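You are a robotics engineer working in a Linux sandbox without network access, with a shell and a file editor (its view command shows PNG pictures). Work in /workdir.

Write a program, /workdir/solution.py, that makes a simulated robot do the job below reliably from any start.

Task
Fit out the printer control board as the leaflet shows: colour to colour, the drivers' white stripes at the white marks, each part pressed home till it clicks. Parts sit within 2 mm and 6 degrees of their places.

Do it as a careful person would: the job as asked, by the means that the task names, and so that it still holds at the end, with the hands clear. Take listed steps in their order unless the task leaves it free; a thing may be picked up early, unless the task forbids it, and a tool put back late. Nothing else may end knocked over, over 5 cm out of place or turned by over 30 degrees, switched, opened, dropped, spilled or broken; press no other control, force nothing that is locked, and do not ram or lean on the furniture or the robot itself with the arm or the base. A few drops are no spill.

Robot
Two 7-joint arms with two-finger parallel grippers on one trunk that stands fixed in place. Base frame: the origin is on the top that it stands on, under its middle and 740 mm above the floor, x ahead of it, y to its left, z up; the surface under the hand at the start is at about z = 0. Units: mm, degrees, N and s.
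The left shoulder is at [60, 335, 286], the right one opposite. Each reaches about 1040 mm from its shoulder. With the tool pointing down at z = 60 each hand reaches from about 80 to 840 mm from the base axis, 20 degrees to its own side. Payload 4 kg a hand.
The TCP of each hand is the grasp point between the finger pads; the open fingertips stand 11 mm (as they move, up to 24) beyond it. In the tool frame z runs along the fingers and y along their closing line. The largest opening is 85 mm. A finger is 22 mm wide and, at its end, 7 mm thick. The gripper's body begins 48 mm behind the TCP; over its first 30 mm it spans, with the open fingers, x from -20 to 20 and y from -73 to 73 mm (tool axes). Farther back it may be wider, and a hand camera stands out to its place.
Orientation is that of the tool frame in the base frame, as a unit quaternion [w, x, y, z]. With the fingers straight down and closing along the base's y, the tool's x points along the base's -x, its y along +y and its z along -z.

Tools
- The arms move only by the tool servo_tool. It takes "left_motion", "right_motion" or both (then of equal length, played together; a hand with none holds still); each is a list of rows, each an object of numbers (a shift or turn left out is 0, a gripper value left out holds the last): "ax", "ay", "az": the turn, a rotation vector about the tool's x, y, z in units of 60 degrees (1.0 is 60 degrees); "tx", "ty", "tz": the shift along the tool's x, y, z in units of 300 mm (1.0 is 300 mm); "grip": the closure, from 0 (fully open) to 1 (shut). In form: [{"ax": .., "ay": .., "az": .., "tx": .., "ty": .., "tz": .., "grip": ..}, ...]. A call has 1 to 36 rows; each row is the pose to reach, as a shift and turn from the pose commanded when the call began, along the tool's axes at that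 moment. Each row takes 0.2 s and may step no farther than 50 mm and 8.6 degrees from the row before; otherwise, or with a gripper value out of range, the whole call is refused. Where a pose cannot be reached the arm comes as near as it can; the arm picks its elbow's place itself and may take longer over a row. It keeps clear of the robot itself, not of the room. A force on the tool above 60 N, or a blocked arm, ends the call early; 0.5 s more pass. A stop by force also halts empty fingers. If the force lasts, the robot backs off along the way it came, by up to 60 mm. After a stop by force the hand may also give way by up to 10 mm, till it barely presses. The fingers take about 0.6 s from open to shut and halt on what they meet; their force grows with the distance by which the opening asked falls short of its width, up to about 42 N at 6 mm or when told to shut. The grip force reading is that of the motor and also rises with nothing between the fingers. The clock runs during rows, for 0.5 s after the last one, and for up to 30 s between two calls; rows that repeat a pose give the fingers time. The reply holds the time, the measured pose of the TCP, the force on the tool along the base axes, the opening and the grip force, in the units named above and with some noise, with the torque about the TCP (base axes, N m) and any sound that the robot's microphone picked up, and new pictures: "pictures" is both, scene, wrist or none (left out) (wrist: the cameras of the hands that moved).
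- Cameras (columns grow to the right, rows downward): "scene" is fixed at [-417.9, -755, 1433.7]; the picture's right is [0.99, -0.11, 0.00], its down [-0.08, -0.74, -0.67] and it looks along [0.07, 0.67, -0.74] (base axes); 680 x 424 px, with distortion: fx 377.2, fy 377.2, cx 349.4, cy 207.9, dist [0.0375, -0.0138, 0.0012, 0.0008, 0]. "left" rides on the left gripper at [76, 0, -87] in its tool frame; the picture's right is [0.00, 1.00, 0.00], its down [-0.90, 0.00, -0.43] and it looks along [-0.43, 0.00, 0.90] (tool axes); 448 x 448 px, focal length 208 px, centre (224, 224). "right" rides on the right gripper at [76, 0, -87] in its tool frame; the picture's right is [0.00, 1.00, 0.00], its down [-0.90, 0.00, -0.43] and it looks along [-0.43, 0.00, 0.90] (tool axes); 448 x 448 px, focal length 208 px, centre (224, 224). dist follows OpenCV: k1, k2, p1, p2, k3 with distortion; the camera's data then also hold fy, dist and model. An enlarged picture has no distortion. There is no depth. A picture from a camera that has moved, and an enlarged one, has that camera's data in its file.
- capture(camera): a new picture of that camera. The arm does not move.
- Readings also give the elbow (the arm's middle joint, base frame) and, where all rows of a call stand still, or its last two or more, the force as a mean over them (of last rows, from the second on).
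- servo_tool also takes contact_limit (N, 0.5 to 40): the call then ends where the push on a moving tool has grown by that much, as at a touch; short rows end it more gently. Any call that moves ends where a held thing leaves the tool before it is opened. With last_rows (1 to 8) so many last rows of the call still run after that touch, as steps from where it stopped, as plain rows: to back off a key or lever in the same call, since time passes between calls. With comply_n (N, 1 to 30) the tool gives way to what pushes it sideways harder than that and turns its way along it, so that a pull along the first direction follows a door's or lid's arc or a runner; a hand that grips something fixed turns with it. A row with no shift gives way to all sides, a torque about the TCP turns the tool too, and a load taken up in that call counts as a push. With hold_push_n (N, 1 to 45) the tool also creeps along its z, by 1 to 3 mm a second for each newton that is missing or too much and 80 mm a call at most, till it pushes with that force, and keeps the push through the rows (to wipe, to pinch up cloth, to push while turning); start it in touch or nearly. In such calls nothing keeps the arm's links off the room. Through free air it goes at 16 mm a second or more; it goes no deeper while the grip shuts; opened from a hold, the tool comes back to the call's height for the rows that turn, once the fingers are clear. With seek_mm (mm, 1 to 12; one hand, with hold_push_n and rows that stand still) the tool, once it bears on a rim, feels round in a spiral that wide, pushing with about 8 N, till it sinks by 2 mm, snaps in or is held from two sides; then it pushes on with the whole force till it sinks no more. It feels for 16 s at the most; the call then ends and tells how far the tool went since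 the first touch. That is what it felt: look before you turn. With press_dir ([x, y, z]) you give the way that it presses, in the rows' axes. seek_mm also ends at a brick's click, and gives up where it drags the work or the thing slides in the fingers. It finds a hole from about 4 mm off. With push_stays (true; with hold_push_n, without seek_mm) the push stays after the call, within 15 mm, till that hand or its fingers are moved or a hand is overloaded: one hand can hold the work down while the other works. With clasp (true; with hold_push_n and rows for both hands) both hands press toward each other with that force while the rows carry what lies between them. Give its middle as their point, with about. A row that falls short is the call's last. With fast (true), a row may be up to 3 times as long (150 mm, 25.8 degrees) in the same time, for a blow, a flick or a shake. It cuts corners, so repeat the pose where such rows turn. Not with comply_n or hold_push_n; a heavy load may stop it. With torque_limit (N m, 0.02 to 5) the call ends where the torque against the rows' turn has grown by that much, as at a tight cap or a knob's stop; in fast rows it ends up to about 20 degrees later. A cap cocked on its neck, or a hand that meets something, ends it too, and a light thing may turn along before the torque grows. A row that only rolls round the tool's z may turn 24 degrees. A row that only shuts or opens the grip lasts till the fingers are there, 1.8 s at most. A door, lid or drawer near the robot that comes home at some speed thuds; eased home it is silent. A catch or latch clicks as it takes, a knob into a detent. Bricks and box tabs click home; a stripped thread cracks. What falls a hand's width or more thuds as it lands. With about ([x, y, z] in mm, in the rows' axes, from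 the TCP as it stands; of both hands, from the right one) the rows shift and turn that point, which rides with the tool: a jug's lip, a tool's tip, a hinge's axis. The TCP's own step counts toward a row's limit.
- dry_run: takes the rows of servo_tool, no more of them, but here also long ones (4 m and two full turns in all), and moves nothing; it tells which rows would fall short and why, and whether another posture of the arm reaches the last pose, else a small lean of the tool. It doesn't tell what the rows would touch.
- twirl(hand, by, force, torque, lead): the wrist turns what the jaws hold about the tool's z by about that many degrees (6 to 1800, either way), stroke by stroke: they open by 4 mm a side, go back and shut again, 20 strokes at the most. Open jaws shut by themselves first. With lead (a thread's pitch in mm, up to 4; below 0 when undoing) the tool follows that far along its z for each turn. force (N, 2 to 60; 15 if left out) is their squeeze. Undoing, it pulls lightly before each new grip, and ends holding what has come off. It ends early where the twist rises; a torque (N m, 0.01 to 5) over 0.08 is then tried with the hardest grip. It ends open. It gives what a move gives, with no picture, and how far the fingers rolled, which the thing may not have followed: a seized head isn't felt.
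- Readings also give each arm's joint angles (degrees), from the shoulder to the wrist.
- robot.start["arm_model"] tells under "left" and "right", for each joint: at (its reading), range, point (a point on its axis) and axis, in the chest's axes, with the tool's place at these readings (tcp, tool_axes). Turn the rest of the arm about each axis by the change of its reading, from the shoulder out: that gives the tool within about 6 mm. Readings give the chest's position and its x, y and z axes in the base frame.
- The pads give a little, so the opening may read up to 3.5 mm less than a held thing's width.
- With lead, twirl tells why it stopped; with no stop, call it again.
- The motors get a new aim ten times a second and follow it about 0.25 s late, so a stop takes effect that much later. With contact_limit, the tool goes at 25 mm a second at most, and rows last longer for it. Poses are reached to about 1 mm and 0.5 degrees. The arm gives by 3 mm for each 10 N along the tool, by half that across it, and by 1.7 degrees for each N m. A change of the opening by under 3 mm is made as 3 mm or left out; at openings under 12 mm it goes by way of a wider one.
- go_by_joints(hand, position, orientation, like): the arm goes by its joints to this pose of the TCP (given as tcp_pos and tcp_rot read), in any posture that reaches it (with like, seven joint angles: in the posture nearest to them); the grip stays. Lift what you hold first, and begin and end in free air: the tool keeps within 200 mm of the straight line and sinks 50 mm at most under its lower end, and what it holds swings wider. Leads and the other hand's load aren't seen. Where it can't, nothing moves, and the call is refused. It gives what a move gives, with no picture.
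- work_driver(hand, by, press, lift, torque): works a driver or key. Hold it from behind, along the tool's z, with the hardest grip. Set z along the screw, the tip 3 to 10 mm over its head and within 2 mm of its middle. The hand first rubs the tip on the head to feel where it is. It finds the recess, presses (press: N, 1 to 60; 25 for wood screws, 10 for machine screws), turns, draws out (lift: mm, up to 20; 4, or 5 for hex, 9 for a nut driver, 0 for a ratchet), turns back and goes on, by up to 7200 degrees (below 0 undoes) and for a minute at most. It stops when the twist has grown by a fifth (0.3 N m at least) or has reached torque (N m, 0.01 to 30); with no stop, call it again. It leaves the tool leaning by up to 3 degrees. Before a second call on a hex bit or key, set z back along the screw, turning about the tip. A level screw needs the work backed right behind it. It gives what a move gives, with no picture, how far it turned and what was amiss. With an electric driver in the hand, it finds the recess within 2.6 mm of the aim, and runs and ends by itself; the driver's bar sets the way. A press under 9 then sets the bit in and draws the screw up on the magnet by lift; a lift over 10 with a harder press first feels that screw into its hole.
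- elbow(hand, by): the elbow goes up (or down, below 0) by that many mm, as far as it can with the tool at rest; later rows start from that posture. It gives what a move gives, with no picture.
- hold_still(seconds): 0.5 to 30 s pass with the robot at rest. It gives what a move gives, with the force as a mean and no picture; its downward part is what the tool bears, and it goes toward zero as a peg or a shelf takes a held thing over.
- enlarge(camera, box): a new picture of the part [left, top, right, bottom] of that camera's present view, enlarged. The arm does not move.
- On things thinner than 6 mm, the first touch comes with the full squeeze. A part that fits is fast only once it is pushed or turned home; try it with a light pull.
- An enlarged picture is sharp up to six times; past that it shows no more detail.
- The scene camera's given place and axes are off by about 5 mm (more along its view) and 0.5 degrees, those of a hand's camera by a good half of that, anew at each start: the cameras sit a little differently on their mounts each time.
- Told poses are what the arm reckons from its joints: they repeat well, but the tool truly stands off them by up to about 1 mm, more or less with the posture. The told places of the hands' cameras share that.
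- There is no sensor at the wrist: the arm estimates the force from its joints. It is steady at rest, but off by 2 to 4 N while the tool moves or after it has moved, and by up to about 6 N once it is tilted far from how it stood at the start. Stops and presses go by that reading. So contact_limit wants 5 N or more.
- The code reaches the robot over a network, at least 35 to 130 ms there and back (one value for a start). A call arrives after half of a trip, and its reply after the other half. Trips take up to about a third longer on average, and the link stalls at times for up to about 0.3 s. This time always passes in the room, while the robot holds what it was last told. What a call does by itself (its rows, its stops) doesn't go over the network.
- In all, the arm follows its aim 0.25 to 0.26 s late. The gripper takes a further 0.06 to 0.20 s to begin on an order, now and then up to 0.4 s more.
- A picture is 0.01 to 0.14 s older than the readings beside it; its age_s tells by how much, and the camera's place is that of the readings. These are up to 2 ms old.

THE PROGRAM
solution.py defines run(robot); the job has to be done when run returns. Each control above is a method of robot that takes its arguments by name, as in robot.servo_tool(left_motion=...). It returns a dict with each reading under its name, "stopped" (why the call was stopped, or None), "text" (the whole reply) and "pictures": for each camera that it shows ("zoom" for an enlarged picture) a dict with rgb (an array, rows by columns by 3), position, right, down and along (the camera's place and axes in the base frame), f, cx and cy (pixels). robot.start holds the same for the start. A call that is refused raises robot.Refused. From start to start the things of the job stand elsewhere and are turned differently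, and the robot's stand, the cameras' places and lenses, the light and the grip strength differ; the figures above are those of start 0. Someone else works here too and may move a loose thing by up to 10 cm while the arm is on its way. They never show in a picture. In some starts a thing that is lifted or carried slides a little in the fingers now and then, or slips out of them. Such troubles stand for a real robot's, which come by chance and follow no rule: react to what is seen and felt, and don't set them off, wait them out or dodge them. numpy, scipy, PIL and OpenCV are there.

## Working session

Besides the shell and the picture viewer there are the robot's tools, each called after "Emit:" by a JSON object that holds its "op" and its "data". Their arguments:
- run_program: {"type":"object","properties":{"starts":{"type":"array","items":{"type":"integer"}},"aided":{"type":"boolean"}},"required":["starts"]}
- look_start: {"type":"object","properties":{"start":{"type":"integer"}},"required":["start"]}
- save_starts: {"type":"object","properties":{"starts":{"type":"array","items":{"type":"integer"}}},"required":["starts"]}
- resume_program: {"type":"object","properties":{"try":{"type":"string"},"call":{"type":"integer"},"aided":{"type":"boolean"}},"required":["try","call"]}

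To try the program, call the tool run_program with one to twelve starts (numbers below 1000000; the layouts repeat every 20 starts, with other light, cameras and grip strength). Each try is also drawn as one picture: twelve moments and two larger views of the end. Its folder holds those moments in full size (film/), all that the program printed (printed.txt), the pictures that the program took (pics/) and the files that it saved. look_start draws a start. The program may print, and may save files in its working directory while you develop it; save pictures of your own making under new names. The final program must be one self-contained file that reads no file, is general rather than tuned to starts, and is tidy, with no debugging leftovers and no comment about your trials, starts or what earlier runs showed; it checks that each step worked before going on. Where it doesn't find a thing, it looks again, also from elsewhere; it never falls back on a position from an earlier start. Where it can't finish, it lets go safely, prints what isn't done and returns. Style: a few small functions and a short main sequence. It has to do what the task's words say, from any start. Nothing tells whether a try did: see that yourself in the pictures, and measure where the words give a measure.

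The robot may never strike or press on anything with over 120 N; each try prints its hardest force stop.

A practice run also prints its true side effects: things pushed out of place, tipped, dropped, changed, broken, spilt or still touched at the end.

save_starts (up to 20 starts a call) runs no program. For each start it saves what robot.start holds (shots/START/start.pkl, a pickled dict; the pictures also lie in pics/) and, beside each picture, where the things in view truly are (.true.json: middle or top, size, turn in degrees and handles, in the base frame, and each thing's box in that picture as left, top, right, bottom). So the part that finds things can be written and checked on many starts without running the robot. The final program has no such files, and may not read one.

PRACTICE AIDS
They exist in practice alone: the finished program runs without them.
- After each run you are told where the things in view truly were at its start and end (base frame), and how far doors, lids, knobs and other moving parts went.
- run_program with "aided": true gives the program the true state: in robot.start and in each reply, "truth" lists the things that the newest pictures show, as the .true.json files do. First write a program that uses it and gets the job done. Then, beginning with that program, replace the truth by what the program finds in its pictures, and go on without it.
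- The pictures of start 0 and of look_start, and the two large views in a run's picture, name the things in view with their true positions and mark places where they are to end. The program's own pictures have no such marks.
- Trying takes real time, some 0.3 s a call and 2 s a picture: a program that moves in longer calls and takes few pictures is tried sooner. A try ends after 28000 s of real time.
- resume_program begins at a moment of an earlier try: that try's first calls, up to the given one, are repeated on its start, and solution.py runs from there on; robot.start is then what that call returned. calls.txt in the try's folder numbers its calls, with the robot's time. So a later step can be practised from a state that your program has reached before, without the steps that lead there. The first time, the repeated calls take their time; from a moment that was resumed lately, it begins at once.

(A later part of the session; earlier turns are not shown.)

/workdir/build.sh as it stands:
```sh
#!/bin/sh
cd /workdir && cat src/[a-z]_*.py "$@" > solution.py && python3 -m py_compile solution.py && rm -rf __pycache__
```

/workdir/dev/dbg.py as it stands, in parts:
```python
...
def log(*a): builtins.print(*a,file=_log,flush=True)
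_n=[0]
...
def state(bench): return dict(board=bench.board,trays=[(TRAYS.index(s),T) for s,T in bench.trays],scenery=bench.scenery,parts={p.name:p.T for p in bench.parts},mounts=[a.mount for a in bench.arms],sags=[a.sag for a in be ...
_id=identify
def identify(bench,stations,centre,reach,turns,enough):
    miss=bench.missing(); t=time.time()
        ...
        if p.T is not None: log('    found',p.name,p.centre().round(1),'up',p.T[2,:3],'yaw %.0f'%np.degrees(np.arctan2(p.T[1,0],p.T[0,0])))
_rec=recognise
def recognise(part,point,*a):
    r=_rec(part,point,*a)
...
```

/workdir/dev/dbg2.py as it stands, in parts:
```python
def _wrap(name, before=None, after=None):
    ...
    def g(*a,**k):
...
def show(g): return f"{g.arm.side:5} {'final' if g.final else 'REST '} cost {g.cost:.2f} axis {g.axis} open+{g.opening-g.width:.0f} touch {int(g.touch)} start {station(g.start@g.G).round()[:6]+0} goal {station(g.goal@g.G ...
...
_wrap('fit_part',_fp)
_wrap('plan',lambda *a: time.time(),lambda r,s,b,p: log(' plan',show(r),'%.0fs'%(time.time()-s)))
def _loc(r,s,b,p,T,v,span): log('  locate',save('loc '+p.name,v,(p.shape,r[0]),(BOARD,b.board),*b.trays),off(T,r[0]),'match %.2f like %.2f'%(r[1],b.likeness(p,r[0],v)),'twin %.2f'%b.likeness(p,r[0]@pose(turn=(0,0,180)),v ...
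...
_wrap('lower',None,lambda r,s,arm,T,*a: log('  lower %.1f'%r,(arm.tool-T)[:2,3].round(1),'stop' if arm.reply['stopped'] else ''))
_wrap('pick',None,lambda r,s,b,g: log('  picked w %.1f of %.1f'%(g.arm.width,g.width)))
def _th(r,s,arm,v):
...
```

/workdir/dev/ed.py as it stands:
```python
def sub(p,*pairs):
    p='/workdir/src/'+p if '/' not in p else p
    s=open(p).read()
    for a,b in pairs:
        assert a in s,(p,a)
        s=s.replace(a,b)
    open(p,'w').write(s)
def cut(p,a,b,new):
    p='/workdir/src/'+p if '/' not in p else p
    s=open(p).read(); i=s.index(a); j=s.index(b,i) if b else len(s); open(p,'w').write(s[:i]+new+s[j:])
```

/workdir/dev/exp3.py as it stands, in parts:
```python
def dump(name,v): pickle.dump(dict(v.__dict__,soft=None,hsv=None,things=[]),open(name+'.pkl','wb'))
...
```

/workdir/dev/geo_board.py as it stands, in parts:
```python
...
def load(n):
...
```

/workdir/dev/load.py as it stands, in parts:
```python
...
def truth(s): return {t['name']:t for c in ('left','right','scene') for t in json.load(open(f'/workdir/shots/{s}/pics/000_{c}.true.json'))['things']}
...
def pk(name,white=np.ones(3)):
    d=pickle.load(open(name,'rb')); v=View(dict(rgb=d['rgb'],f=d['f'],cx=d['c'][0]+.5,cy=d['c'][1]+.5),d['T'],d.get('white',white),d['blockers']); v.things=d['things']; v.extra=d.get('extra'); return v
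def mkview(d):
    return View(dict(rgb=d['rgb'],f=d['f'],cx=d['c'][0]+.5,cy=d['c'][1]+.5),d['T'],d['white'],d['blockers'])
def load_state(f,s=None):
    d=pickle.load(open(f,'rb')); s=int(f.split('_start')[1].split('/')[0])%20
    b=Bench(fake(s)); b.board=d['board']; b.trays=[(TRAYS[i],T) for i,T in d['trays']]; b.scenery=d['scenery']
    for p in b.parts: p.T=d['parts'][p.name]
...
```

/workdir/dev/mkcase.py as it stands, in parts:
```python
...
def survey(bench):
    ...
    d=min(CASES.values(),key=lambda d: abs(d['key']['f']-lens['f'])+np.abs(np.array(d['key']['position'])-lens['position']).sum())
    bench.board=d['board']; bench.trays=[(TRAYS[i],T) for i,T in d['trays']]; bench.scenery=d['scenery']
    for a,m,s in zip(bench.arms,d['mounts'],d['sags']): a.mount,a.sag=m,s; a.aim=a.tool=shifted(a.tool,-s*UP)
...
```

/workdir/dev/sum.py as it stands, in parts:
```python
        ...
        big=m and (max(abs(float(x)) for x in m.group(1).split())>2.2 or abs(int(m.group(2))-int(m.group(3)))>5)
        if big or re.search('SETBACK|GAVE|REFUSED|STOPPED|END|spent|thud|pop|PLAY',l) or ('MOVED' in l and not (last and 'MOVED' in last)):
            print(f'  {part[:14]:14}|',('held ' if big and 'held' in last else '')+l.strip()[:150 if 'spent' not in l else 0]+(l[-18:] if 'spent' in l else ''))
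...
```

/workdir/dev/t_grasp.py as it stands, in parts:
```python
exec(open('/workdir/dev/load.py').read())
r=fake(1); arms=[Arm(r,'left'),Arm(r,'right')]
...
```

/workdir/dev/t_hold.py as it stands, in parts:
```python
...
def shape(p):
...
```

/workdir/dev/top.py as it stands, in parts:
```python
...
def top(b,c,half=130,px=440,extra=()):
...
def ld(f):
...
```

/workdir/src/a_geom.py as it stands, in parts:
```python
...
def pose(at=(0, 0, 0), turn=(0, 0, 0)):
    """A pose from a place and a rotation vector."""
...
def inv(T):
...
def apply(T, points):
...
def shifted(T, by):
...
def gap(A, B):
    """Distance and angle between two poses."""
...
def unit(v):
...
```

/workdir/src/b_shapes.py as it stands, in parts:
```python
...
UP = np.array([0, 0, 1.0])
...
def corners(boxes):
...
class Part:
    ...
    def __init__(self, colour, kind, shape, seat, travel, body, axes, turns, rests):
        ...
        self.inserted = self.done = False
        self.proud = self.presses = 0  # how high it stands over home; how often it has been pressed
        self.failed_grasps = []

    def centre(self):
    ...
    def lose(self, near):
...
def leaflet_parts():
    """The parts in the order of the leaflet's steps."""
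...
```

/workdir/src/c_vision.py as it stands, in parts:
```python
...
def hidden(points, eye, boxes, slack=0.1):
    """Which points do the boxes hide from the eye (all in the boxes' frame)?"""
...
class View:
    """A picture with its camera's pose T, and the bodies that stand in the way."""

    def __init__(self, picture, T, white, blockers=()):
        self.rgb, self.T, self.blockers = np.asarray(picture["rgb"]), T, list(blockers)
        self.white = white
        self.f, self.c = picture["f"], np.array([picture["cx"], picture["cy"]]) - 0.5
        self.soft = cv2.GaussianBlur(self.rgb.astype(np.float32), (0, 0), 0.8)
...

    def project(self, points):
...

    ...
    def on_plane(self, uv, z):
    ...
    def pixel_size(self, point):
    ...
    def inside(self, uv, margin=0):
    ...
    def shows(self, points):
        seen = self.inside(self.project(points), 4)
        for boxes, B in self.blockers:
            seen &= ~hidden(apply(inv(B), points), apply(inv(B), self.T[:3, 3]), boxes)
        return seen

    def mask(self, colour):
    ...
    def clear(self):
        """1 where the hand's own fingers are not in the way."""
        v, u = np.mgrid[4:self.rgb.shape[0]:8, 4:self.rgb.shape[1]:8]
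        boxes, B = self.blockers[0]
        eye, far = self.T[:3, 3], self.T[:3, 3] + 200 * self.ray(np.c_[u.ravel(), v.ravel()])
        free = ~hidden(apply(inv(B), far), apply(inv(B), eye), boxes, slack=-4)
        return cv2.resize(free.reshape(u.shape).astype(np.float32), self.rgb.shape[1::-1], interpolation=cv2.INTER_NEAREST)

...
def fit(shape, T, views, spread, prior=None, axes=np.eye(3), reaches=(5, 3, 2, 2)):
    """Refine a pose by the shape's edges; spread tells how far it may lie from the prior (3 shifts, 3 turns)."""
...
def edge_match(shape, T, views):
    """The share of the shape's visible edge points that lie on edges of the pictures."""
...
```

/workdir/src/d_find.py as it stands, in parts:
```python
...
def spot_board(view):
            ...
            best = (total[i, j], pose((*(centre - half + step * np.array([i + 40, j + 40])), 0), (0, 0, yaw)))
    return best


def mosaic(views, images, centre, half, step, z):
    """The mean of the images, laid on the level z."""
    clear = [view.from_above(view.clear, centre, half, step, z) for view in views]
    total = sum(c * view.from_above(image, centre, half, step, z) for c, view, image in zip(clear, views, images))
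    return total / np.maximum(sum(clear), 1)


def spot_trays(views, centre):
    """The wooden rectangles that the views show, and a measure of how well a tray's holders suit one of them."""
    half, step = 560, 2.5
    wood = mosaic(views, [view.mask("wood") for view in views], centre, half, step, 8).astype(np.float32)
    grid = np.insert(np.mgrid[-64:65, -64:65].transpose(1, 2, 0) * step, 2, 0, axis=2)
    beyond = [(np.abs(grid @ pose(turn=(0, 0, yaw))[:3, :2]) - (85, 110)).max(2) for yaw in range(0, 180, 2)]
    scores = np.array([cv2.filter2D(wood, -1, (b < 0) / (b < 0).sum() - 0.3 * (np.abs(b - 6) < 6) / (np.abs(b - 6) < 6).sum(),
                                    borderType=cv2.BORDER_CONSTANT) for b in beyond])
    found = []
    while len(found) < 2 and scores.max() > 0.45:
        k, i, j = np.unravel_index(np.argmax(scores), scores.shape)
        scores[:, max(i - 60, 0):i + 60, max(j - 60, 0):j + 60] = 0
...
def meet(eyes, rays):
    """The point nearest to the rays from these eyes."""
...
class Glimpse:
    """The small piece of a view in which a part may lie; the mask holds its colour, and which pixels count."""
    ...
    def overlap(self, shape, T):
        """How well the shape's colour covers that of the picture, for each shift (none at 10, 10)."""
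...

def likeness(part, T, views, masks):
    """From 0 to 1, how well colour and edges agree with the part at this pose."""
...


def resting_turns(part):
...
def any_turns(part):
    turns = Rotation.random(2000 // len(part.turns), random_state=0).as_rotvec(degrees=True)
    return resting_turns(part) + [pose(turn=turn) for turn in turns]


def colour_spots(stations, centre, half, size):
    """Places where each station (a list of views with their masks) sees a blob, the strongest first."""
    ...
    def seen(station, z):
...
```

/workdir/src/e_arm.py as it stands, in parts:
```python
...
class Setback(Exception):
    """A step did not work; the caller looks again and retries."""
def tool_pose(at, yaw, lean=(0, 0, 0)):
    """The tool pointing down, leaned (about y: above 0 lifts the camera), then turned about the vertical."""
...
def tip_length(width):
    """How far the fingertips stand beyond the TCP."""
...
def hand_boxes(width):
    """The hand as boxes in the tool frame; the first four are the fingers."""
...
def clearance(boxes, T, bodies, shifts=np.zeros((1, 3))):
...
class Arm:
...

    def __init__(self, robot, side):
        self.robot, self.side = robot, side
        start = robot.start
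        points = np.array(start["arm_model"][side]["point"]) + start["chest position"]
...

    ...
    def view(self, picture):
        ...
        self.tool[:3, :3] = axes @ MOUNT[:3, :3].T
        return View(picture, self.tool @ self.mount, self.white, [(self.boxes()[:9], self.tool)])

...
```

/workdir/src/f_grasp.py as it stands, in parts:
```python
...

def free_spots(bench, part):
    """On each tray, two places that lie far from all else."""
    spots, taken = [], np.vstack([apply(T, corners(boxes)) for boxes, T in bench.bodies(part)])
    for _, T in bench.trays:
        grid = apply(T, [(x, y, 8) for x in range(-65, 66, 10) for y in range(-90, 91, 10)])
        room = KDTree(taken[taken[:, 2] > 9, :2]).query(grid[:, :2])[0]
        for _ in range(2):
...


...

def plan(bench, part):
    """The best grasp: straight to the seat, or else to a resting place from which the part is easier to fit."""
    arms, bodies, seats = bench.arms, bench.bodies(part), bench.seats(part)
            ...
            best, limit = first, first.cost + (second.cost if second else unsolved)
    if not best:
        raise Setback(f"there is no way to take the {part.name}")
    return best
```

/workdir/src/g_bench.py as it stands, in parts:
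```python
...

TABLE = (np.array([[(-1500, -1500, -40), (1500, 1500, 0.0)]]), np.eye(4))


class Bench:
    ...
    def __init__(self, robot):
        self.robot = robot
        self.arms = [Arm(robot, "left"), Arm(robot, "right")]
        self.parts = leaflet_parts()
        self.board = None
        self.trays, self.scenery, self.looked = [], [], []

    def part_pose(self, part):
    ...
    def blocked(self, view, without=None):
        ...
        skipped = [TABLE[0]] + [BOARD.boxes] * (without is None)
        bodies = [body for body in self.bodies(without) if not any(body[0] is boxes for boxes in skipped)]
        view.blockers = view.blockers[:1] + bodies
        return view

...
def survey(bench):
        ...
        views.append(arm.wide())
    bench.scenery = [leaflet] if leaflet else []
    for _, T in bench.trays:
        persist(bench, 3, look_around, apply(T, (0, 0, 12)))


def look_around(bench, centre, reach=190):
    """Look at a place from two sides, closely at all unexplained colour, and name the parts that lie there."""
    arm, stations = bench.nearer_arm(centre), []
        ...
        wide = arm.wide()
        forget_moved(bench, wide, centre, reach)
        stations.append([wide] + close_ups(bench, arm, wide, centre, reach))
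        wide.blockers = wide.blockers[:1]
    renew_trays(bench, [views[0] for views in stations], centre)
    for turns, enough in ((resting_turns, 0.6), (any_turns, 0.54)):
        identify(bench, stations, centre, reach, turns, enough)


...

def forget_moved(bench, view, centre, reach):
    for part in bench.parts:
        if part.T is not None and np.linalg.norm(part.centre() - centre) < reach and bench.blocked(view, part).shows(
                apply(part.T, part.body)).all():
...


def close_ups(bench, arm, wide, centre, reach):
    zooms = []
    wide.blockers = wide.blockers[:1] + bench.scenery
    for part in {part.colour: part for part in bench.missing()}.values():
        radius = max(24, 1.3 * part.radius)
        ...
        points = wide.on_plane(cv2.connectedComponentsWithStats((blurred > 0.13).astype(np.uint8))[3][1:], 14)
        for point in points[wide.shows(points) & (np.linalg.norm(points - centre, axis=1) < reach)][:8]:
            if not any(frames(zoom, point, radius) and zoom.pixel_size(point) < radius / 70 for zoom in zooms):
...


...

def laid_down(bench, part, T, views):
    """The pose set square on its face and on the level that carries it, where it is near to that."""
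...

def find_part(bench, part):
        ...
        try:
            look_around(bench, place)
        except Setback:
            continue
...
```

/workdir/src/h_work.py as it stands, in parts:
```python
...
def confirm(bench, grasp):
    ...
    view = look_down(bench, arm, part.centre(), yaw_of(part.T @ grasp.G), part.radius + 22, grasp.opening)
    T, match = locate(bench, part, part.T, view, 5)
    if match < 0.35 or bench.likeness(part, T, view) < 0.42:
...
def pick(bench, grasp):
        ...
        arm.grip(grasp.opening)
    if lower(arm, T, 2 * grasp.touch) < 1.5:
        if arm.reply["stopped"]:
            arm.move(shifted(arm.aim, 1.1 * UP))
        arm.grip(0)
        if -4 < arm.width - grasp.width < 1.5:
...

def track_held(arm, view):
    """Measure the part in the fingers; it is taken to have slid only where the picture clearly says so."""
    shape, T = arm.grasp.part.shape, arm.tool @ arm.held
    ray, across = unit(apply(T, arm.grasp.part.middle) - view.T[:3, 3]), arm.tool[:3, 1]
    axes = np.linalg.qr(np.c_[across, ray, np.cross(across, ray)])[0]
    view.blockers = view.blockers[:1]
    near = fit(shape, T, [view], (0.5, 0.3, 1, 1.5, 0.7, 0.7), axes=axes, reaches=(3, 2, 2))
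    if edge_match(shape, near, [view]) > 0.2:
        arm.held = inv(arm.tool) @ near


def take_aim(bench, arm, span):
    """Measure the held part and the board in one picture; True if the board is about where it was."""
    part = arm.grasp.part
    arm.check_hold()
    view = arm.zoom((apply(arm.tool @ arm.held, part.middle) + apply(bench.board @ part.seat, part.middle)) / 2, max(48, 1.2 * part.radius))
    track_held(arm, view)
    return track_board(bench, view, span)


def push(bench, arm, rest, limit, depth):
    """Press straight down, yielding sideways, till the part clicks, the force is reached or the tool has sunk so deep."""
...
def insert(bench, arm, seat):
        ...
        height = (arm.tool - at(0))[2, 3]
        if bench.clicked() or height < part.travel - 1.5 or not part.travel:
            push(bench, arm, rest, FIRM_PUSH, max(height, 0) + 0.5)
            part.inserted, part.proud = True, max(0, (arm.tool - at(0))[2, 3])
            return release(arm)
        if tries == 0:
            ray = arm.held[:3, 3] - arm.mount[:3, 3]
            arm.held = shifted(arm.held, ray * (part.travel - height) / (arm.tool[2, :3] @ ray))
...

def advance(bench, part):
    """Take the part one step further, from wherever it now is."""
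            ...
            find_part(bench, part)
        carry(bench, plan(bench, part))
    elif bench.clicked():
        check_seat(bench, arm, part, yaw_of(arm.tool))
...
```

View /workdir/dev/m.png

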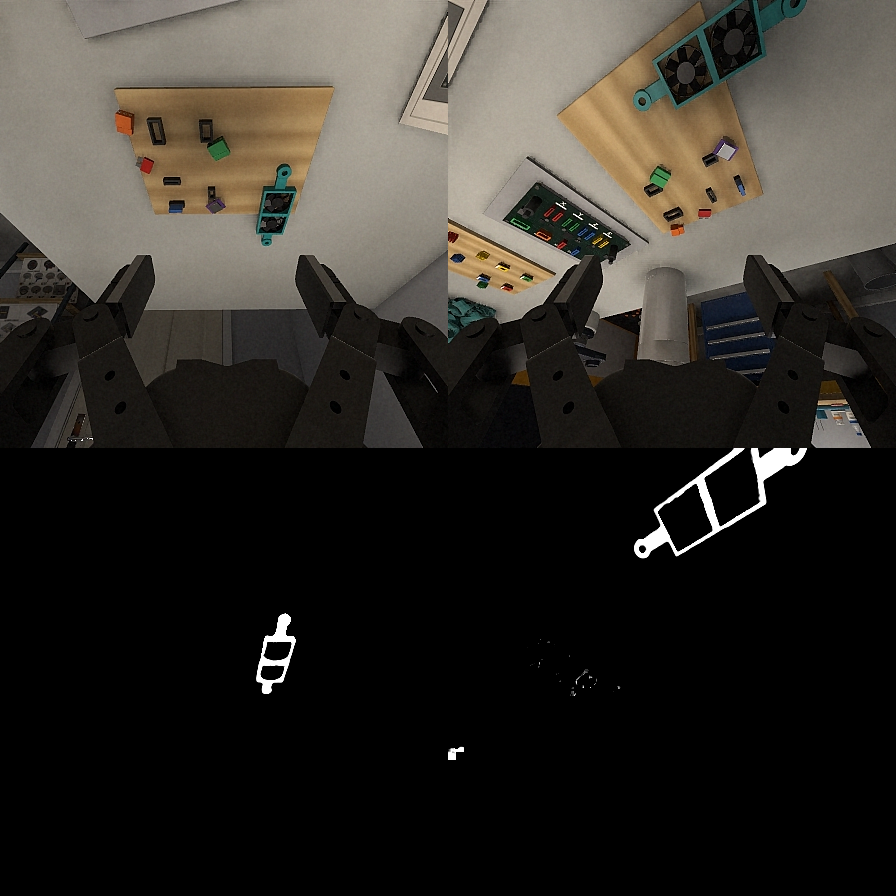

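```bash
cd /workdir && cp -r src /tmp/src_020 && cat > /tmp/e.py <<'E'
exec(open('/workdir/dev/ed.py').read())
# --- screens: the hand and the leaflet always hide what lies behind them
sub('c_vision.py',
('''    """A picture with its camera's pose T, and the bodies that stand in the way."""

    def __init__(self, picture, T, white, blockers=()):
        self.rgb, self.T, self.blockers = np.asarray(picture["rgb"]), T, list(blockers)
        self.white = white
''','''    """A picture with its camera's pose T; the screens (hand, leaflet) and the blockers are bodies in the way."""

    def __init__(self, picture, T, white, screens):
        self.rgb, self.T, self.white = np.asarray(picture["rgb"]), T, white
        self.screens, self.blockers = screens, []
'''),
('''        seen = self.inside(self.project(points), 4)
        for boxes, B in self.blockers:
            seen &= ~hidden(apply(inv(B), points), apply(inv(B), self.T[:3, 3]), boxes)
        return seen
''','''        return self.inside(self.project(points), 4) & self.unhidden(points, self.screens + self.blockers, 0.1)

    def unhidden(self, points, bodies, slack):
        return ~np.any([hidden(apply(inv(B), points), apply(inv(B), self.T[:3, 3]), boxes, slack) for boxes, B in bodies], axis=0)
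'''),
('''        """1 where the hand's own fingers are not in the way."""
        v, u = np.mgrid[4:self.rgb.shape[0]:8, 4:self.rgb.shape[1]:8]
        boxes, B = self.blockers[0]
        eye, far = self.T[:3, 3], self.T[:3, 3] + 200 * self.ray(np.c_[u.ravel(), v.ravel()])
        free = ~hidden(apply(inv(B), far), apply(inv(B), eye), boxes, slack=-4)
''','''        """1 where no screen is in the way."""
        v, u = np.mgrid[4:self.rgb.shape[0]:8, 4:self.rgb.shape[1]:8]
        free = self.unhidden(self.on_plane(np.c_[u.ravel(), v.ravel()], 0), self.screens, -4)
'''))
sub('e_arm.py',
('''    def __init__(self, robot, side):
        self.robot, self.side = robot, side
''','''    def __init__(self, robot, side, scenery):
        self.robot, self.side, self.scenery = robot, side, scenery
'''),
('[(self.boxes()[:9], self.tool)])','[(self.boxes()[:9], self.tool)] + self.scenery)'))
sub('g_bench.py',
('''        self.arms = [Arm(robot, "left"), Arm(robot, "right")]
        self.parts = leaflet_parts()
        self.board = None
        self.trays, self.scenery, self.looked = [], [], []
''','''        self.board, self.trays, self.scenery, self.looked = None, [], [], []
        self.arms = [Arm(robot, side, self.scenery) for side in ("left", "right")]
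        self.parts = leaflet_parts()
'''),
('''        bodies = [body for body in self.bodies(without) if not any(body[0] is boxes for boxes in skipped)]
        view.blockers = view.blockers[:1] + bodies
''','''        view.blockers = [body for body in self.bodies(without) if not any(body[0] is boxes for boxes in skipped)]
'''),
('''    bench.scenery = [leaflet] if leaflet else []
    for _, T in bench.trays:
        persist(bench, 3, look_around, apply(T, (0, 0, 12)))
''','''    bench.scenery += [leaflet] if leaflet else []
    identify(bench, [persist(bench, 3, look_around, apply(T, (0, 0, 12))) for _, T in bench.trays])
'''),
('''def look_around(bench, centre, reach=190):
    """Look at a place from two sides, closely at all unexplained colour, and name the parts that lie there."""''',
'''def look_around(bench, centre):
    """Look at a place from two sides, and closely at all unexplained colour; gives the place and the views by side."""'''),
('''        forget_moved(bench, wide, centre, reach)
        stations.append([wide] + close_ups(bench, arm, wide, centre, reach))
        wide.blockers = wide.blockers[:1]
    renew_trays(bench, [views[0] for views in stations], centre)
    for turns, enough in ((resting_turns, 0.6), (any_turns, 0.54)):
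        identify(bench, stations, centre, reach, turns, enough)
''','''        forget_moved(bench, wide, centre)
        wide.blockers = []
        stations.append([wide] + close_ups(bench, arm, wide, centre))
    renew_trays(bench, [views[0] for views in stations], centre)
    return centre, stations
'''),
('def forget_moved(bench, view, centre, reach):','def forget_moved(bench, view, centre):'),
('np.linalg.norm(part.centre() - centre) < reach and','np.linalg.norm(part.centre() - centre) < SURROUNDS and'),
('''def close_ups(bench, arm, wide, centre, reach):
    zooms = []
    wide.blockers = wide.blockers[:1] + bench.scenery
''','''def close_ups(bench, arm, wide, centre):
    zooms = []
'''),
('axis=1) < reach)][:8]','axis=1) < SURROUNDS)][:8]'),
('''TABLE = (np.array([[(-1500, -1500, -40), (1500, 1500, 0.0)]]), np.eye(4))
''','''TABLE = (np.array([[(-1500, -1500, -40), (1500, 1500, 0.0)]]), np.eye(4))
SURROUNDS = 190  # how far round a place one look searches
'''),
('''            look_around(bench, place)
''','''            identify(bench, [look_around(bench, place)])
'''))
cut('g_bench.py','def identify(','def laid_down(','''def sightings_of(bench, part, turns, centre, stations):
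    """(score, pose, part, views) for each spot of the part's colour that one look shows."""
    masks = {view: bench.mask(view, part) for views in stations for view in views}
    for spot in colour_spots([[(v, masks[v][..., 0].copy()) for v in views] for views in stations], centre, SURROUNDS, part.radius):
        views = [min(views, key=lambda v: v.pixel_size(spot) + 10 * (not frames(v, spot, part.radius))) for views in stations]
        yield *recognise(part, spot, views, [masks[view] for view in views], turns), part, views


def identify(bench, looks):
    """Try each missing part at each spot of its colour, first as it would rest, then at any turn; the best matches win."""
    for turns, enough in ((resting_turns, 0.6), (any_turns, 0.54)):
        found = [seen for part in bench.missing() for look in looks for seen in sightings_of(bench, part, turns(part), *look)]
        for score, T, part, views in sorted(found, key=lambda seen: -seen[0]):
            if score > enough and part.T is None and all(
                    np.linalg.norm(apply(T, part.middle) - other.centre()) > 9 for other in bench.parts if other.T is not None):
                part.T = laid_down(bench, part, T, views)


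''')
cut('d_find.py','def recognise(','def likeness(','''def silhouettes(part, point, views, masks, turns):
    """(overlap, pose) for each turn of a part, shifted to where it covers its colour best; the best first."""
    glimpses = [Glimpse(view, mask, point, part.radius) for view, mask in zip(views, masks)]
    eyes, tried = np.array([view.T[:3, 3] for view in views]), []
    for R in turns:
        T = pose(point) @ R @ pose(-part.middle)
        peaks = [cv2.minMaxLoc(g.overlap(part.shape, T))[1::2] for g in glimpses]
        rays = np.array([g.view.ray(g.origin + (np.array(at) + 22) / g.scale) for g, (_, at) in zip(glimpses, peaks)])
        tried.append((np.mean([value for value, _ in peaks]), shifted(T, meet(eyes, rays) - point)))
    return sorted(tried, key=lambda t: -t[0] - 0.03 * (t[1][2, 2] > 0.95))


def recognise(part, point, views, masks, turns):
    """A score from 0 to 1 and the best pose of a part near this point among the given turns."""
    tried = silhouettes(part, point, views, masks, turns)
    for _ in range(2):
        if np.linalg.norm(apply(tried[0][1], part.middle) - point) > 10:
            point = apply(tried[0][1], part.middle)
            tried = max(tried, silhouettes(part, point, views, masks, turns), key=lambda poses: poses[0][0])
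    best, starts = (0, None), []
    for value, T in tried:
        if value < max(0.35, tried[0][0] - 0.12) or len(starts) == 8:
            break
        if all(gap(T @ turn, other)[1] > 25 for other in starts for turn in part.turns):
            starts.append(T)
            T = fit(part.shape, T, views, (3, 3, 3, 6, 6, 12), reaches=(7, 5, 3, 2, 2))
            best = max(best, (likeness(part, T, views, masks) + 0.02 * (T[2, 2] > 0.95), T), key=lambda b: b[0])
    return best


''')
sub('d_find.py',('''    turns = Rotation.random(2000 // len(part.turns), random_state=0).as_rotvec(degrees=True)
    return resting_turns(part) + [pose(turn=turn) for turn in turns]
''','''    turns = [pose(turn=turn) for turn in Rotation.random(2000 // len(part.turns), random_state=0).as_rotvec(degrees=True)]
    return resting_turns(part) + [R for R in turns if len(part.rests) > 1 or R[2, 2] > 0.5]
'''))
# --- work
sub('h_work.py',
('locate(bench, part, part.T, view, 5)','locate(bench, part, part.T, view, 8)'),
('''    if lower(arm, T, 2 * grasp.touch) < 1.5:
        if arm.reply["stopped"]:
            arm.move(shifted(arm.aim, 1.1 * UP))
''','''    height = lower(arm, T, 2 * grasp.touch)
    if height < 1.5:
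        if grasp.touch or arm.reply["stopped"]:
            arm.move(shifted(arm.aim, ((T - arm.aim)[2, 3] + max(height + 1.2, 0.3)) * UP), settle=1)
'''),
('''        if bench.clicked() or height < part.travel - 1.5 or not part.travel:
            push(bench, arm, rest, FIRM_PUSH, max(height, 0) + 0.5)
            part.inserted, part.proud = True, max(0, (arm.tool - at(0))[2, 3])
            return release(arm)
        if tries == 0:
            ray''','''        if height < part.travel + (0 if part.travel else 3):
            push(bench, arm, rest, FIRM_PUSH, max(height, 0) + 1)
            height = (arm.tool - at(0))[2, 3]
        if bench.clicked() or height < (part.travel - 1.5 if part.travel else 3):
            part.inserted, part.proud = True, max(0, height)
            return release(arm)
        if height > part.travel + 1.2:
            ray'''))
cut('h_work.py','def track_held(','def take_aim(','''def track_held(arm, view):
    """Measure the part in the fingers; it is taken to have slid only where the picture clearly says so."""
    part = arm.grasp.part
    ray, across = unit(apply(arm.tool @ arm.held, part.middle) - view.T[:3, 3]), arm.tool[:3, 1]
    axes = np.linalg.qr(np.c_[across, ray, np.cross(across, ray)])[0]

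    def best(slides):
        """Of the slides (out of the fingers, round the pads, unlikeliness) the one that matches best, refined."""
        poses = [(arm.tool @ pose((0, 0, out), (0, turn, 0)) @ arm.held, price) for out, turn, price in slides]
        poses.sort(key=lambda tried: tried[1] - edge_match(part.shape, tried[0], [view]))
        poses = [(fit(part.shape, T, [view], (0.5, 0.3, 1, 2, 0.7, 0.7), axes=axes, reaches=(3, 2, 2)), price) for T, price in poses[:3]]
        return max(((edge_match(part.shape, T, [view]) - price, inv(arm.tool) @ T) for T, price in poses), key=lambda found: found[0])

    match, held = max(best([(0, 0, 0)]), best([(out, 0, 0.1) for out in np.arange(-3, 9.1, 0.33)]), key=lambda found: found[0])
    if match > 0.2 and (held - arm.held)[2, 3] > 1.6:
        held = best([(out, turn, (out - 3) ** 2 / 50 + turn ** 2 / 300) for out in range(1, 8) for turn in range(-8, 9)])[1]
    if match > 0.2:
        arm.held = held


''')
sub('h_work.py',('''def advance(bench, part):''','''def drag_clear(bench, part):
    """Where the fingers have no room round a part, draw it under the shut fingertips to where it lies freer."""
    for arm, T, way in drags(bench, part):
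        if arm.reaches(T):
            bench.go(arm, arm.over(T), 0)
            if lower(arm, T, 3) < 3:
                arm.move(shifted(arm.aim, way), step=3, hold_push_n=5)
            part.lose(part.centre() + way)
            return rise(arm)
    raise Setback(f"there is no way to take the {part.name}")


def advance(bench, part):'''),
('''        carry(bench, plan(bench, part))
''','''        grasp = plan(bench, part)
        part.stuck += not grasp
        if grasp:
            carry(bench, grasp)
        elif part.stuck % 2:
            part.lose(part.centre())
        else:
            drag_clear(bench, part)
'''))
sub('b_shapes.py',('''        self.proud = self.presses = 0  # how high it stands over home; how often it has been pressed
''','''        self.proud = 0  # how high it stands over home
        self.presses = self.stuck = 0  # how often it has been pressed; how often there was no way to take it
'''))
sub('f_grasp.py',('''    if not best:
        raise Setback(f"there is no way to take the {part.name}")
    return best
''','''    return best


def drags(bench, part):
    """(arm, tool pose on top of the part, shift) for straight, free ways to more room, the best first."""
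    bodies, heights = bench.bodies(part), apply(part.T, corners(part.shape.boxes))[:, 2]
    middle, options = apply(part.T, part.body.mean(0)), []
    for heading in range(0, 360, 15):
        ahead = apply(pose(turn=(0, 0, heading)), (1, 0, 0))
        steps = np.arange(4, 61, 4)[:, None] * ahead
        free = clearance(part.shape.boxes, shifted(part.T, UP), bodies, steps) > 0
        borne = clearance(np.zeros((1, 2, 3)), pose((*middle[:2], heights.min() - 2)), bodies, steps + 12 * ahead) < 0
        room = np.minimum(room_at(bodies, middle + steps, heights.min() + 1), 35) * np.cumprod(free & borne)
        k = np.argmax(room)
        for offset, yaw, arm in itertools.product((0, 3, 6), range(0, 360, 30), bench.arms if room[k] else []):
            T = tool_pose((*(middle + offset * ahead)[:2], heights.max() + tip_length(0)), yaw)
            options.append((arm.awkwardness(T) + offset / 6 + k / 30 - room[k] / 8, arm, T, steps[:k + 1]))
    for cost, arm, T, steps in sorted(options, key=lambda option: option[0]):
        if cost < np.inf and clearance(hand_boxes(0), T, bodies, np.vstack([0 * UP, steps])).min() > 1:
            yield arm, T, steps[-1]
'''),
('''def plan(bench, part):
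    """The best grasp: straight to the seat, or else to a resting place from which the part is easier to fit."""''',
'''def plan(bench, part):
    """The best grasp, if any: straight to the seat, or else to a resting place from which the part is easier to fit."""'''),
('''def free_spots(bench, part):
    """On each tray, two places that lie far from all else."""
    spots, taken = [], np.vstack([apply(T, corners(boxes)) for boxes, T in bench.bodies(part)])
''','''def room_at(bodies, points, floor):
    """How far each point lies from the nearest corner of what stands higher than the floor."""
    taken = np.vstack([apply(T, corners(boxes)) for boxes, T in bodies])
    return KDTree(taken[taken[:, 2] > floor, :2]).query(points[:, :2])[0]


def free_spots(bench, part):
    """On each tray, two places that lie far from all else."""
    spots = []
'''),
('KDTree(taken[taken[:, 2] > 9, :2]).query(grid[:, :2])[0]','room_at(bench.bodies(part), grid, 9)'))
# --- dev helpers
sub('/workdir/dev/load.py',("d.get('white',white),d['blockers']); v.things","d.get('white',white),d.get('screens') or d['blockers'][:1]); v.things"),
("d['T'],d['white'],d['blockers'])","d['T'],d['white'],d.get('screens') or d['blockers'][:1])"),("b.scenery=d['scenery']","b.scenery+=d['scenery']"))
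sub('/workdir/dev/mkcase.py',("bench.scenery=d['scenery']","bench.scenery+=d['scenery']"))
cut('/workdir/dev/dbg.py','def identify(','_rec=recognise','''def identify(bench,looks):
    miss=bench.missing(); t=time.process_time()
    _n[0]+=1; pickle.dump(dict(state(bench),looks=[(c,[[dict(v.__dict__,soft=None,hsv=None,clear=None,ridges=None) for v in s] for s in st]) for c,st in looks]),open(f'{_n[0]:03d}_look.pkl','wb'))
    _id(bench,looks)
    log('identify',_n[0],[(c.round(),[len(s) for s in st]) for c,st in looks],'%.0fs'%(time.process_time()-t),'missing',[p.name for p in bench.missing()])
    for p in miss:
        if p.T is not None: log('    found',p.name,p.centre().round(1),'up',p.T[2,:3],'yaw %.0f'%np.degrees(np.arctan2(p.T[1,0],p.T[0,0])))
''')
sub('/workdir/dev/dbg2.py',("log(' plan',show(r),","log(' plan',show(r) if r else 'NO WAY',"),("_wrap('pick',","_wrap('drag_clear',None,lambda r,s,b,p: log('  DRAGGED to',p.last_seen))\n_wrap('pick',"))
sub('/workdir/dev/sum.py',("SETBACK|GAVE","NO WAY|DRAGGED|SETBACK|GAVE"),("|pop|PLAY","|pop"))
E
python3 /tmp/e.py && grep -n "blockers" src/*.py && cat > dev/t_look.py <<'E'
exec(open('dev/load.py').read())
cv2.setNumThreads(1)
# usage: t_look.py rundir... : identify again from the survey's looks, against the truth of the start
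_rec=recognise
def recognise(part,point,*a):
    r=_rec(part,point,*a); S.setdefault(part.name,[]).append(round(r[0],2)); return r
def tname(p): return {'driver':p.colour+' stepper driver','heatsink':p.colour+' heat sink','radio module':'radio module','fan bridge':'fan bridge'}.get(p.kind,p.name)
for run in sys.argv[1:]:
    S={}; b=load_state(run+'/001_look.pkl'); t=truth(int(run.split('_start')[1])%20)
    looks=b.d.get('looks') or [(d['centre'],d['stations']) for d in (b.d,pickle.load(open(run+'/002_look.pkl','rb')))]
    looks=[(c,[[mkview(v) for v in s] for s in st]) for c,st in looks]
    for c,st in looks:
        for s in st:
            for v in s: v.screens=v.screens[:1]+b.scenery
    t0=time.process_time(); identify(b,looks); print(run,'%.0fs'%(time.process_time()-t0))
    for p in b.parts:
        k=t.get(tname(p))
        if p.T is None: print('  MISSING',p.name,S.get(p.name)); continue
        e=np.abs(p.centre()-k['centre']).max() if k else 0; tilt=np.degrees(np.arccos(np.clip(p.T[2,2],-1,1)))
        if e>2.5 or k and abs(tilt-k.get('tilt',0))>8 or max(S[p.name])<0.68: print('  ',p.name,p.centre(),k and k['centre'],'tilt %.0f'%tilt,k and k.get('tilt'),sorted(S[p.name])[::-1][:4])
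E
timeout 560 python3 dev/t_look.py runs/020_start{7,16,3,5}
```

```text
src/c_vision.py:30:    """A picture with its camera's pose T; the screens (hand, leaflet) and the blockers are bodies in the way."""
src/c_vision.py:34:        self.screens, self.blockers = screens, []
src/c_vision.py:57:        return self.inside(self.project(points), 4) & self.unhidden(points, self.screens + self.blockers, 0.1)
src/g_bench.py:66:        view.blockers = [body for body in self.bodies(without) if not any(body[0] is boxes for boxes in skipped)]
src/g_bench.py:124:        view.blockers = [body for body in bench.blocked(view).blockers if body[0] is not shape.boxes]
src/g_bench.py:219:        wide.blockers = []
runs/020_start7 57s
runs/020_start16 45s
   teal fan bridge [ 369.53 -495.     14.  ] [368.0, -495.0, 14.0] tilt 0 0 [np.float64(0.64)]
runs/020_start3 58s
  MISSING teal fan bridge [0, np.float64(0.34), 0, np.float64(0.38)]
runs/020_start5 75s
  MISSING teal fan bridge [0, 0, 0, 0]
```

```bash
cd /workdir && cat > /tmp/t.py <<'E'
exec(open('dev/load.py').read())
ims=[]
for run in ('runs/020_start3','runs/020_start5'):
  b=load_state(run+'/002_look.pkl'); st=b.stations; p=b.P['teal fan bridge']
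  for s in st:
    for v in s: v.screens=v.screens[:1]+b.scenery
  masks={v:b.mask(v,p) for vs in st for v in vs}
  for spot in colour_spots([[(v,masks[v][...,0].copy()) for v in vs] for vs in st],b.d['centre'],190,p.radius):
    views=[min(vs,key=lambda v:v.pixel_size(spot)+10*(not frames(v,spot,p.radius))) for vs in st]
    tr=silhouettes(p,spot,views,[masks[v] for v in views],resting_turns(p)); print(spot,[vs.index(v) for vs,v in zip(st,views)],tr[0][0],apply(tr[0][1],p.middle))
  ims+=[np.vstack([vs[0].rgb[:,:,::-1],(np.dstack([masks[vs[0]][...,0],masks[vs[0]][...,0],masks[vs[0]][...,1]*.5])*255).astype(np.uint8)]) for vs in st]
cv2.imwrite('dev/m.png',cv2.resize(np.hstack(ims),None,fx=.7,fy=.7))
E
python3 /tmp/t.py
```

```text
[ 384.94 -538.67    6.  ] [5, 6] 0.33323806524276733 [ 399.3  -546.02  -14.95]
[ 376.94 -430.67    6.  ] [7, 0] 0.34345170855522156 [ 415.88 -423.52   21.98]
[ 401.74 -164.85    6.  ] [6, 1] 0.32894399762153625 [ 438.77 -104.78  -94.45]
[273.74  -6.85  22.  ] [0, 0] 0.12400835007429123 [265.29   6.43  36.26]
```

View /workdir/dev/m.png

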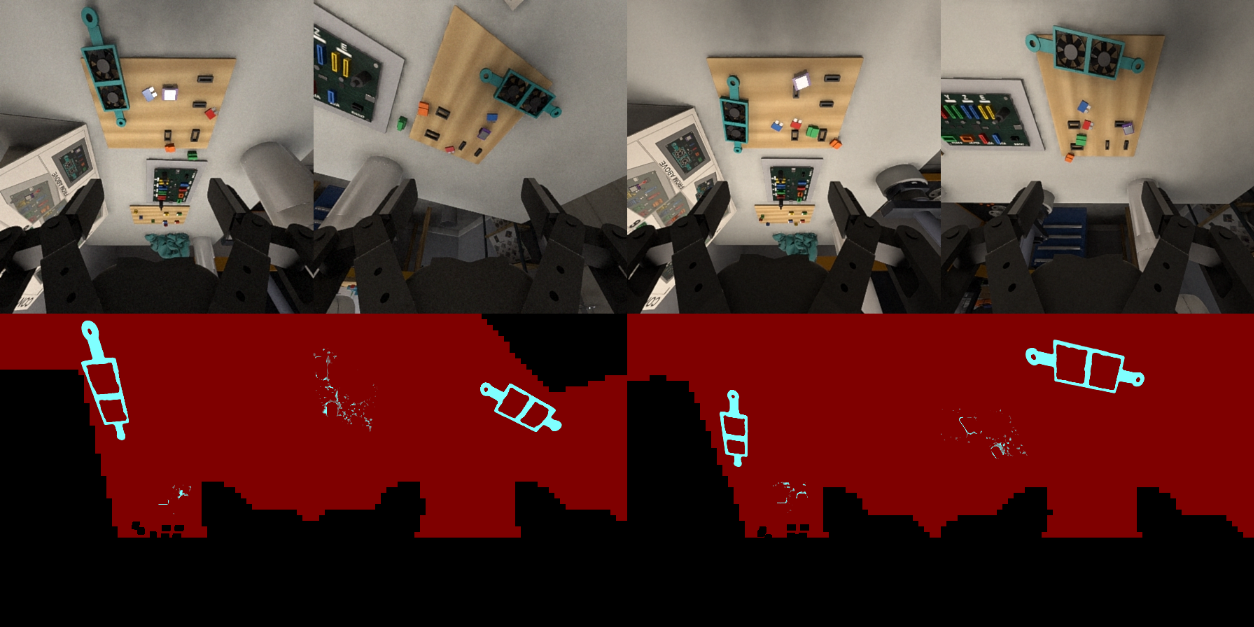

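```bash
cd /workdir && python3 - <<'E'
exec(open('/workdir/dev/ed.py').read())
sub('g_bench.py',('''        views = [min(views, key=lambda v: v.pixel_size(spot) + 10 * (not frames(v, spot, part.radius))) for views in stations]
''','''        views = [min((v for v in views if frames(v, spot, part.radius)), key=lambda v: v.pixel_size(spot), default=views[0])
                 for views in stations]
'''))
s=open('/tmp/t.py').read().replace("min(vs,key=lambda v:v.pixel_size(spot)+10*(not frames(v,spot,p.radius)))","min((v for v in vs if frames(v,spot,p.radius)),key=lambda v:v.pixel_size(spot),default=vs[0])").replace("in ('runs/020_start3','runs/020_start5')","in sorted(glob.glob('runs/020*'))")
s=s.replace("apply(tr[0][1],p.middle))","apply(tr[0][1],p.middle),end=' '); r=recognise(p,spot,views,[masks[v] for v in views],resting_turns(p)); print('%.2f'%r[0],r[0] and apply(r[1],p.middle))").replace("  masks=","  print(run,truth(int(run.split('start')[1]))['fan bridge']['centre']); masks=")
open('/tmp/t.py','w').write(s)
E
python3 /tmp/t.py
```

```text
runs/020_start0 [368.0, -295.0, 14.0]
[ 366.75 -336.13    6.  ] [6, 8] 0.45670121908187866 [ 368.13 -290.87    9.65] 0.72 [ 368.55 -295.34   13.87]
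[ 368.75 -228.13    6.  ] [0, 8] 0.32918956875801086 [ 346.58 -211.13 -207.31] 0.00 0
runs/020_start16 [368.0, -495.0, 14.0]
[ 369.08 -502.84    6.  ] [6, 7] 0.7157276570796967 [ 369.83 -496.27   17.62] 0.64 [ 369.53 -495.1    14.55]
runs/020_start2 [368.0, -395.0, 14.0]
[ 368.07 -402.81    6.  ] [5, 6] 0.7345048785209656 [ 368.02 -394.6    18.73] 0.67 [ 367.66 -394.98   14.38]
runs/020_start3 [382.0, -501.0, 14.0]
[ 384.94 -538.67    6.  ] [0, 6] 0.5417106002569199 [ 384.8  -500.03   15.09] 0.68 [ 381.73 -500.85   13.88]
[ 376.94 -430.67    6.  ] [7, 0] 0.34345170855522156 [ 415.88 -423.52   21.98] 0.34 [ 415.1  -416.81   20.04]
runs/020_start4 [368.0, -295.0, 14.0]
[ 367.14 -293.44    6.  ] [6, 5] 0.7281920909881592 [ 367.39 -295.36   17.61] 0.67 [ 367.38 -295.27   14.34]
runs/020_start5 [398.0, -181.0, 14.0]
[ 401.74 -164.85    6.  ] [6, 0] 0.6697095930576324 [ 400.02 -180.27   14.17] 0.66 [ 398.32 -181.28   14.24]
[273.74  -6.85  22.  ] [0, 0] 0.12400835007429123 [265.29   6.43  36.26] 0.00 0
runs/020_start7 [383.0, -571.0, 14.0]
[ 381.2 -603.3    6. ] [6, 0] 0.6186495721340179 [ 383.48 -571.67   12.95] 0.69 [ 382.68 -570.54   14.3 ]
[ 383.2 -495.3   22. ] [0, 0] 0.2662038579583168 [ 376.05 -491.48  101.08] 0.00 0
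runs/020_start9 [372.0, -264.0, 14.0]
[ 389.76 -297.91    6.  ] [0, 6] 0.4994174391031265 [ 368.89 -259.7    17.16] 0.72 [ 371.84 -263.9    13.93]
[ 339.76 -201.91    6.  ] [5, 0] 0.2907114252448082 [ 326.07 -215.61   59.9 ] 0.00 0
```

```bash
cd /workdir && python3 - <<'E'
exec(open('dev/top.py').read().split("if __name__")[0])
for s in (3,5):
    b,p=ld(f'runs/020_start{s}/state_08.pkl'); t=time.time()
    for arm,T,way in itertools.islice(drags(b,p),2): print(arm.side,station(T),way,time.time()-t)
    p.T=shifted(p.T,way); g=plan(b,p); print(g and (g.final,g.cost))
E
./build.sh dev/dbg.py dev/dbg2.py dev/dbg3.py; free -m | head -2
```

```text
               total        used        free      shared  buff/cache   available
Mem:            3984         380        3418          13         420        3604Traceback (most recent call last):
  File "<stdin>", line 5, in <module>
NameError: name 'way' is not defined
```

```bash
cd /workdir && python3 - <<'E'
exec(open('dev/top.py').read().split("if __name__")[0])
b,part=ld(f'runs/020_start5/state_08.pkl')
bodies, heights = b.bodies(part), apply(part.T, corners(part.shape.boxes))[:, 2]
middle=apply(part.T, part.body.mean(0)); print(heights.min(),heights.max())
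ahead=np.array([0,-1,0.]); steps=np.arange(4,61,4)[:,None]*ahead
print(clearance(part.shape.boxes, shifted(part.T, UP), bodies, steps))
print(clearance(np.zeros((1, 2, 3)), pose((*middle[:2], heights.min() - 2)), bodies, steps + 12 * ahead))
print(room_at(bodies, middle + steps, heights.min() + 1))
for yaw in range(0,360,30): T=tool_pose((*middle[:2], heights.max() + tip_length(0)), yaw); print(yaw,b.arms[1].awkwardness(T),clearance(hand_boxes(0),T,bodies,steps[:4]))
E
```

```text
7.999620071730686 12.999704284318298
[ 1.03  1.03  1.03  1.03  1.03  1.03  1.03  1.03  1.03 -1.7  -3.93 -4.27 -6.03 -6.03 -6.03]
[-1.97 -1.97 -1.97 -1.97 -1.97 -1.97 -1.97 -1.97 -1.97 -1.97 -1.97 -1.97 -1.97 -1.97 -1.97]
[17.12 21.   24.92 27.4  29.58 28.7  24.7  20.7  16.71 12.71  8.71  4.73  0.88  3.35  6.98]
0 0.5531984196757819 [2.53 5.03 5.03 5.03]
30 0.9281984196757819 [2.53 4.38 5.03 5.03]
60 0.6920149106278427 [3.48 5.03 5.03 5.03]
90 0.49760666515181246 [5.03 5.03 5.03 5.03]
120 0.49760666515181246 [2.58 5.03 5.03 5.03]
150 0.4976066651518105 [2.53 4.38 5.03 5.03]
180 0.4976066651518086 [2.53 5.03 5.03 5.03]
210 0.4976066651518086 [2.53 4.38 5.03 5.03]
240 0.4976066651518105 [3.48 5.03 5.03 5.03]
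270 0.4976066651518105 [5.03 5.03 5.03 5.03]
300 0.4976066651518105 [2.58 5.03 5.03 5.03]
330 0.49760666515181246 [2.53 4.38 5.03 5.03]
```

```bash
cd /workdir && python3 - <<'E'
exec(open('dev/top.py').read().split("if __name__")[0])
b,part=ld(f'runs/020_start3/state_08.pkl')
bodies, heights = b.bodies(part), apply(part.T, corners(part.shape.boxes))[:, 2]
middle=apply(part.T, part.body.mean(0)); print(heights.min(),heights.max())
ahead=np.array([1,0,0.]); steps=np.arange(4,61,4)[:,None]*ahead
print(clearance(part.shape.boxes, shifted(part.T, UP), bodies, steps))
print(clearance(np.zeros((1, 2, 3)), pose((*middle[:2], heights.min() - 2)), bodies, steps + 12 * ahead))
print(room_at(bodies, middle + steps, heights.min() + 1))
for yaw in range(0,360,60): T=tool_pose((*middle[:2], heights.max() + tip_length(0)), yaw); print(yaw,b.arms[1].awkwardness(T),b.arms[0].awkwardness(T),clearance(hand_boxes(0),T,bodies,steps[:4]))
a=b.arms[1]; print(np.linalg.norm(a.wrist(T)),a.shoulder,[np.linalg.norm(T[:2,3]-c[0]) for c in a.columns])
for l in (-40,-30,-20,-10,10): T=tool_pose((*middle[:2], 37), -30,(0,l,0)); print(l,a.awkwardness(T),a.strain(T))
E
```

```text
8.00224131703052 13.002361921936819
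[1.02 1.02 1.02 1.02 0.14 0.13 0.12 0.11 0.1  0.09 1.03 1.03 1.03 1.03 1.03]
[-1.97 -1.97 -1.97 -1.97 -1.97 -1.97 -1.97 -1.97 -1.97 -1.97 -1.97 -1.97 -1.97 -1.97 -1.97]
[17.19 15.29 14.28 14.36 15.51 17.52 16.1  14.61 14.13 14.76 16.38 18.72 21.56 24.72 28.09]
0 inf inf [2.52 2.52 2.52 2.52]
60 inf inf [2.52 2.52 1.58 1.15]
120 inf inf [5.02 4.14 2.14 1.15]
180 inf inf [2.52 2.52 2.52 2.52]
240 inf inf [2.52 2.52 1.58 1.15]
300 inf inf [5.02 4.14 2.14 1.15]
202.20555787274859 [  57.3 -334.6  285.8] [np.float64(192.84748523431534), np.float64(796.8527746615273), np.float64(495.50821819315485)]
-40 inf 6.155053996658233
-30 inf 5.648766107546099
-20 inf 4.497990696682721
-10 inf 3.3272912313775382
10 inf 1.0515596042980564
```

```bash
cd /workdir && python3 - <<'E'
exec(open('/workdir/dev/ed.py').read())
cut('f_grasp.py','def drags(',None,'''def fingertip_poses(point):
    """Tool poses, upright or leaning, that set the lowest of the shut fingertips on this point."""
    for yaw, lean in itertools.product(range(0, 360, 30), (0, -15, 15, -30, 30)):
        yield tool_pose(point, yaw, (0, lean, 0)) @ pose((11 * np.sign(-lean), 0, -tip_length(0)))


def drags(bench, part):
    """(arm, tool pose on top of the part, shift) for straight, free ways to more room, the best first."""
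    bodies, heights = bench.bodies(part), apply(part.T, corners(part.shape.boxes))[:, 2]
    middle, options = apply(part.T, part.body.mean(0)), []
    hands = [(arm.awkwardness(T), arm, T) for arm in bench.arms for T in fingertip_poses((*middle[:2], heights.max()))]
    for heading in range(0, 360, 15):
        ahead = apply(pose(turn=(0, 0, heading)), (1, 0, 0))
        steps = np.arange(4, 73, 4)[:, None] * ahead
        free = clearance(part.shape.boxes, shifted(part.T, UP), bodies, steps) > 0
        borne = clearance(np.zeros((1, 2, 3)), pose((*middle[:2], heights.min() - 2)), bodies, steps + 12 * ahead) < 0
        room = np.minimum(room_at(bodies, middle + steps, heights.min() + 1), 35) * np.cumprod(free & borne)
        k = np.argmax(room)
        options += [(effort + offset / 6 + k / 30 - room[k] / 8, arm, shifted(T, offset * ahead), steps[:k + 1])
                    for effort, arm, T in hands for offset in (0, 3, 6) if room[k] and effort < np.inf]
    for _, arm, T, steps in sorted(options, key=lambda option: option[0])[:2000]:
        if arm.strain(shifted(T, steps[-1])) < 1 and clearance(hand_boxes(0), T, bodies, np.vstack([0 * UP, steps])).min() > 1:
            yield arm, T, steps[-1]
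''')
sub('h_work.py',('step=3, hold_push_n=5)','step=3, hold_push_n=5, press_dir=(-T[2, :3]).tolist())'))
exec(open('dev/top.py').read().split("if __name__")[0])
for T in itertools.islice(fingertip_poses((0,0,0)),5): c=apply(T,corners(hand_boxes(0))); print(c[c[:,2]<c[:,2].min()+.01].mean(0))
for s in (3,5):
    b,p=ld(f'runs/020_start{s}/state_08.pkl'); t=time.time()
    for arm,T,way in itertools.islice(drags(b,p),2): print(arm.side,station(T),way,time.time()-t)
    p.T=shifted(p.T,way); g=plan(b,p); print(g and (g.final,g.cost))
E
```

```text
[0. 0. 0.]
[-21.25   0.    -5.69]
[21.25  0.   -5.69]
[-19.05   0.   -11.  ]
[ 19.05   0.   -11.  ]Traceback (most recent call last):
  File "<stdin>", line 32, in <module>
NameError: name 'way' is not defined
```

```bash
cd /workdir && sed -i 's/pose((11 \* np.sign(-lean), 0/pose((11 * np.sign(lean), 0/' src/f_grasp.py && python3 - <<'E'
exec(open('dev/top.py').read().split("if __name__")[0])
for T in itertools.islice(fingertip_poses((0,0,0)),5): c=apply(T,corners(hand_boxes(0))); print(c[c[:,2]<c[:,2].min()+.01].mean(0))
for s in (3,5):
    b,p=ld(f'runs/020_start{s}/state_08.pkl'); t=time.time()
    for arm,T,way in itertools.islice(drags(b,p),2): print(arm.side,station(T),way,time.time()-t)
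    p.T=shifted(p.T,way); g=plan(b,p); print(g and (g.final,g.cost))
E
```

```text
[0. 0. 0.]
[0. 0. 0.]
[0. 0. 0.]
[0. 0. 0.]
[0. 0. 0.]
right [ 214.26 -449.16   39.37   90.      0.    -30.      0.  ] [-6.   10.39  0.  ] 0.12284994125366211
right [ 215.52 -448.83   39.37  120.     -0.    -30.     -0.  ] [-6.   10.39  0.  ] 0.12494182586669922
(True, np.float64(4.253359507443994))
left [ 287.19 -173.56   37.1    -0.      0.     -0.      0.  ] [ 45.25 -45.25   0.  ] 0.1877913475036621
left [ 287.19 -173.56   37.1    90.      0.     -0.     -0.  ] [ 45.25 -45.25   0.  ] 0.19307565689086914
(True, np.float64(4.604194639763182))
```

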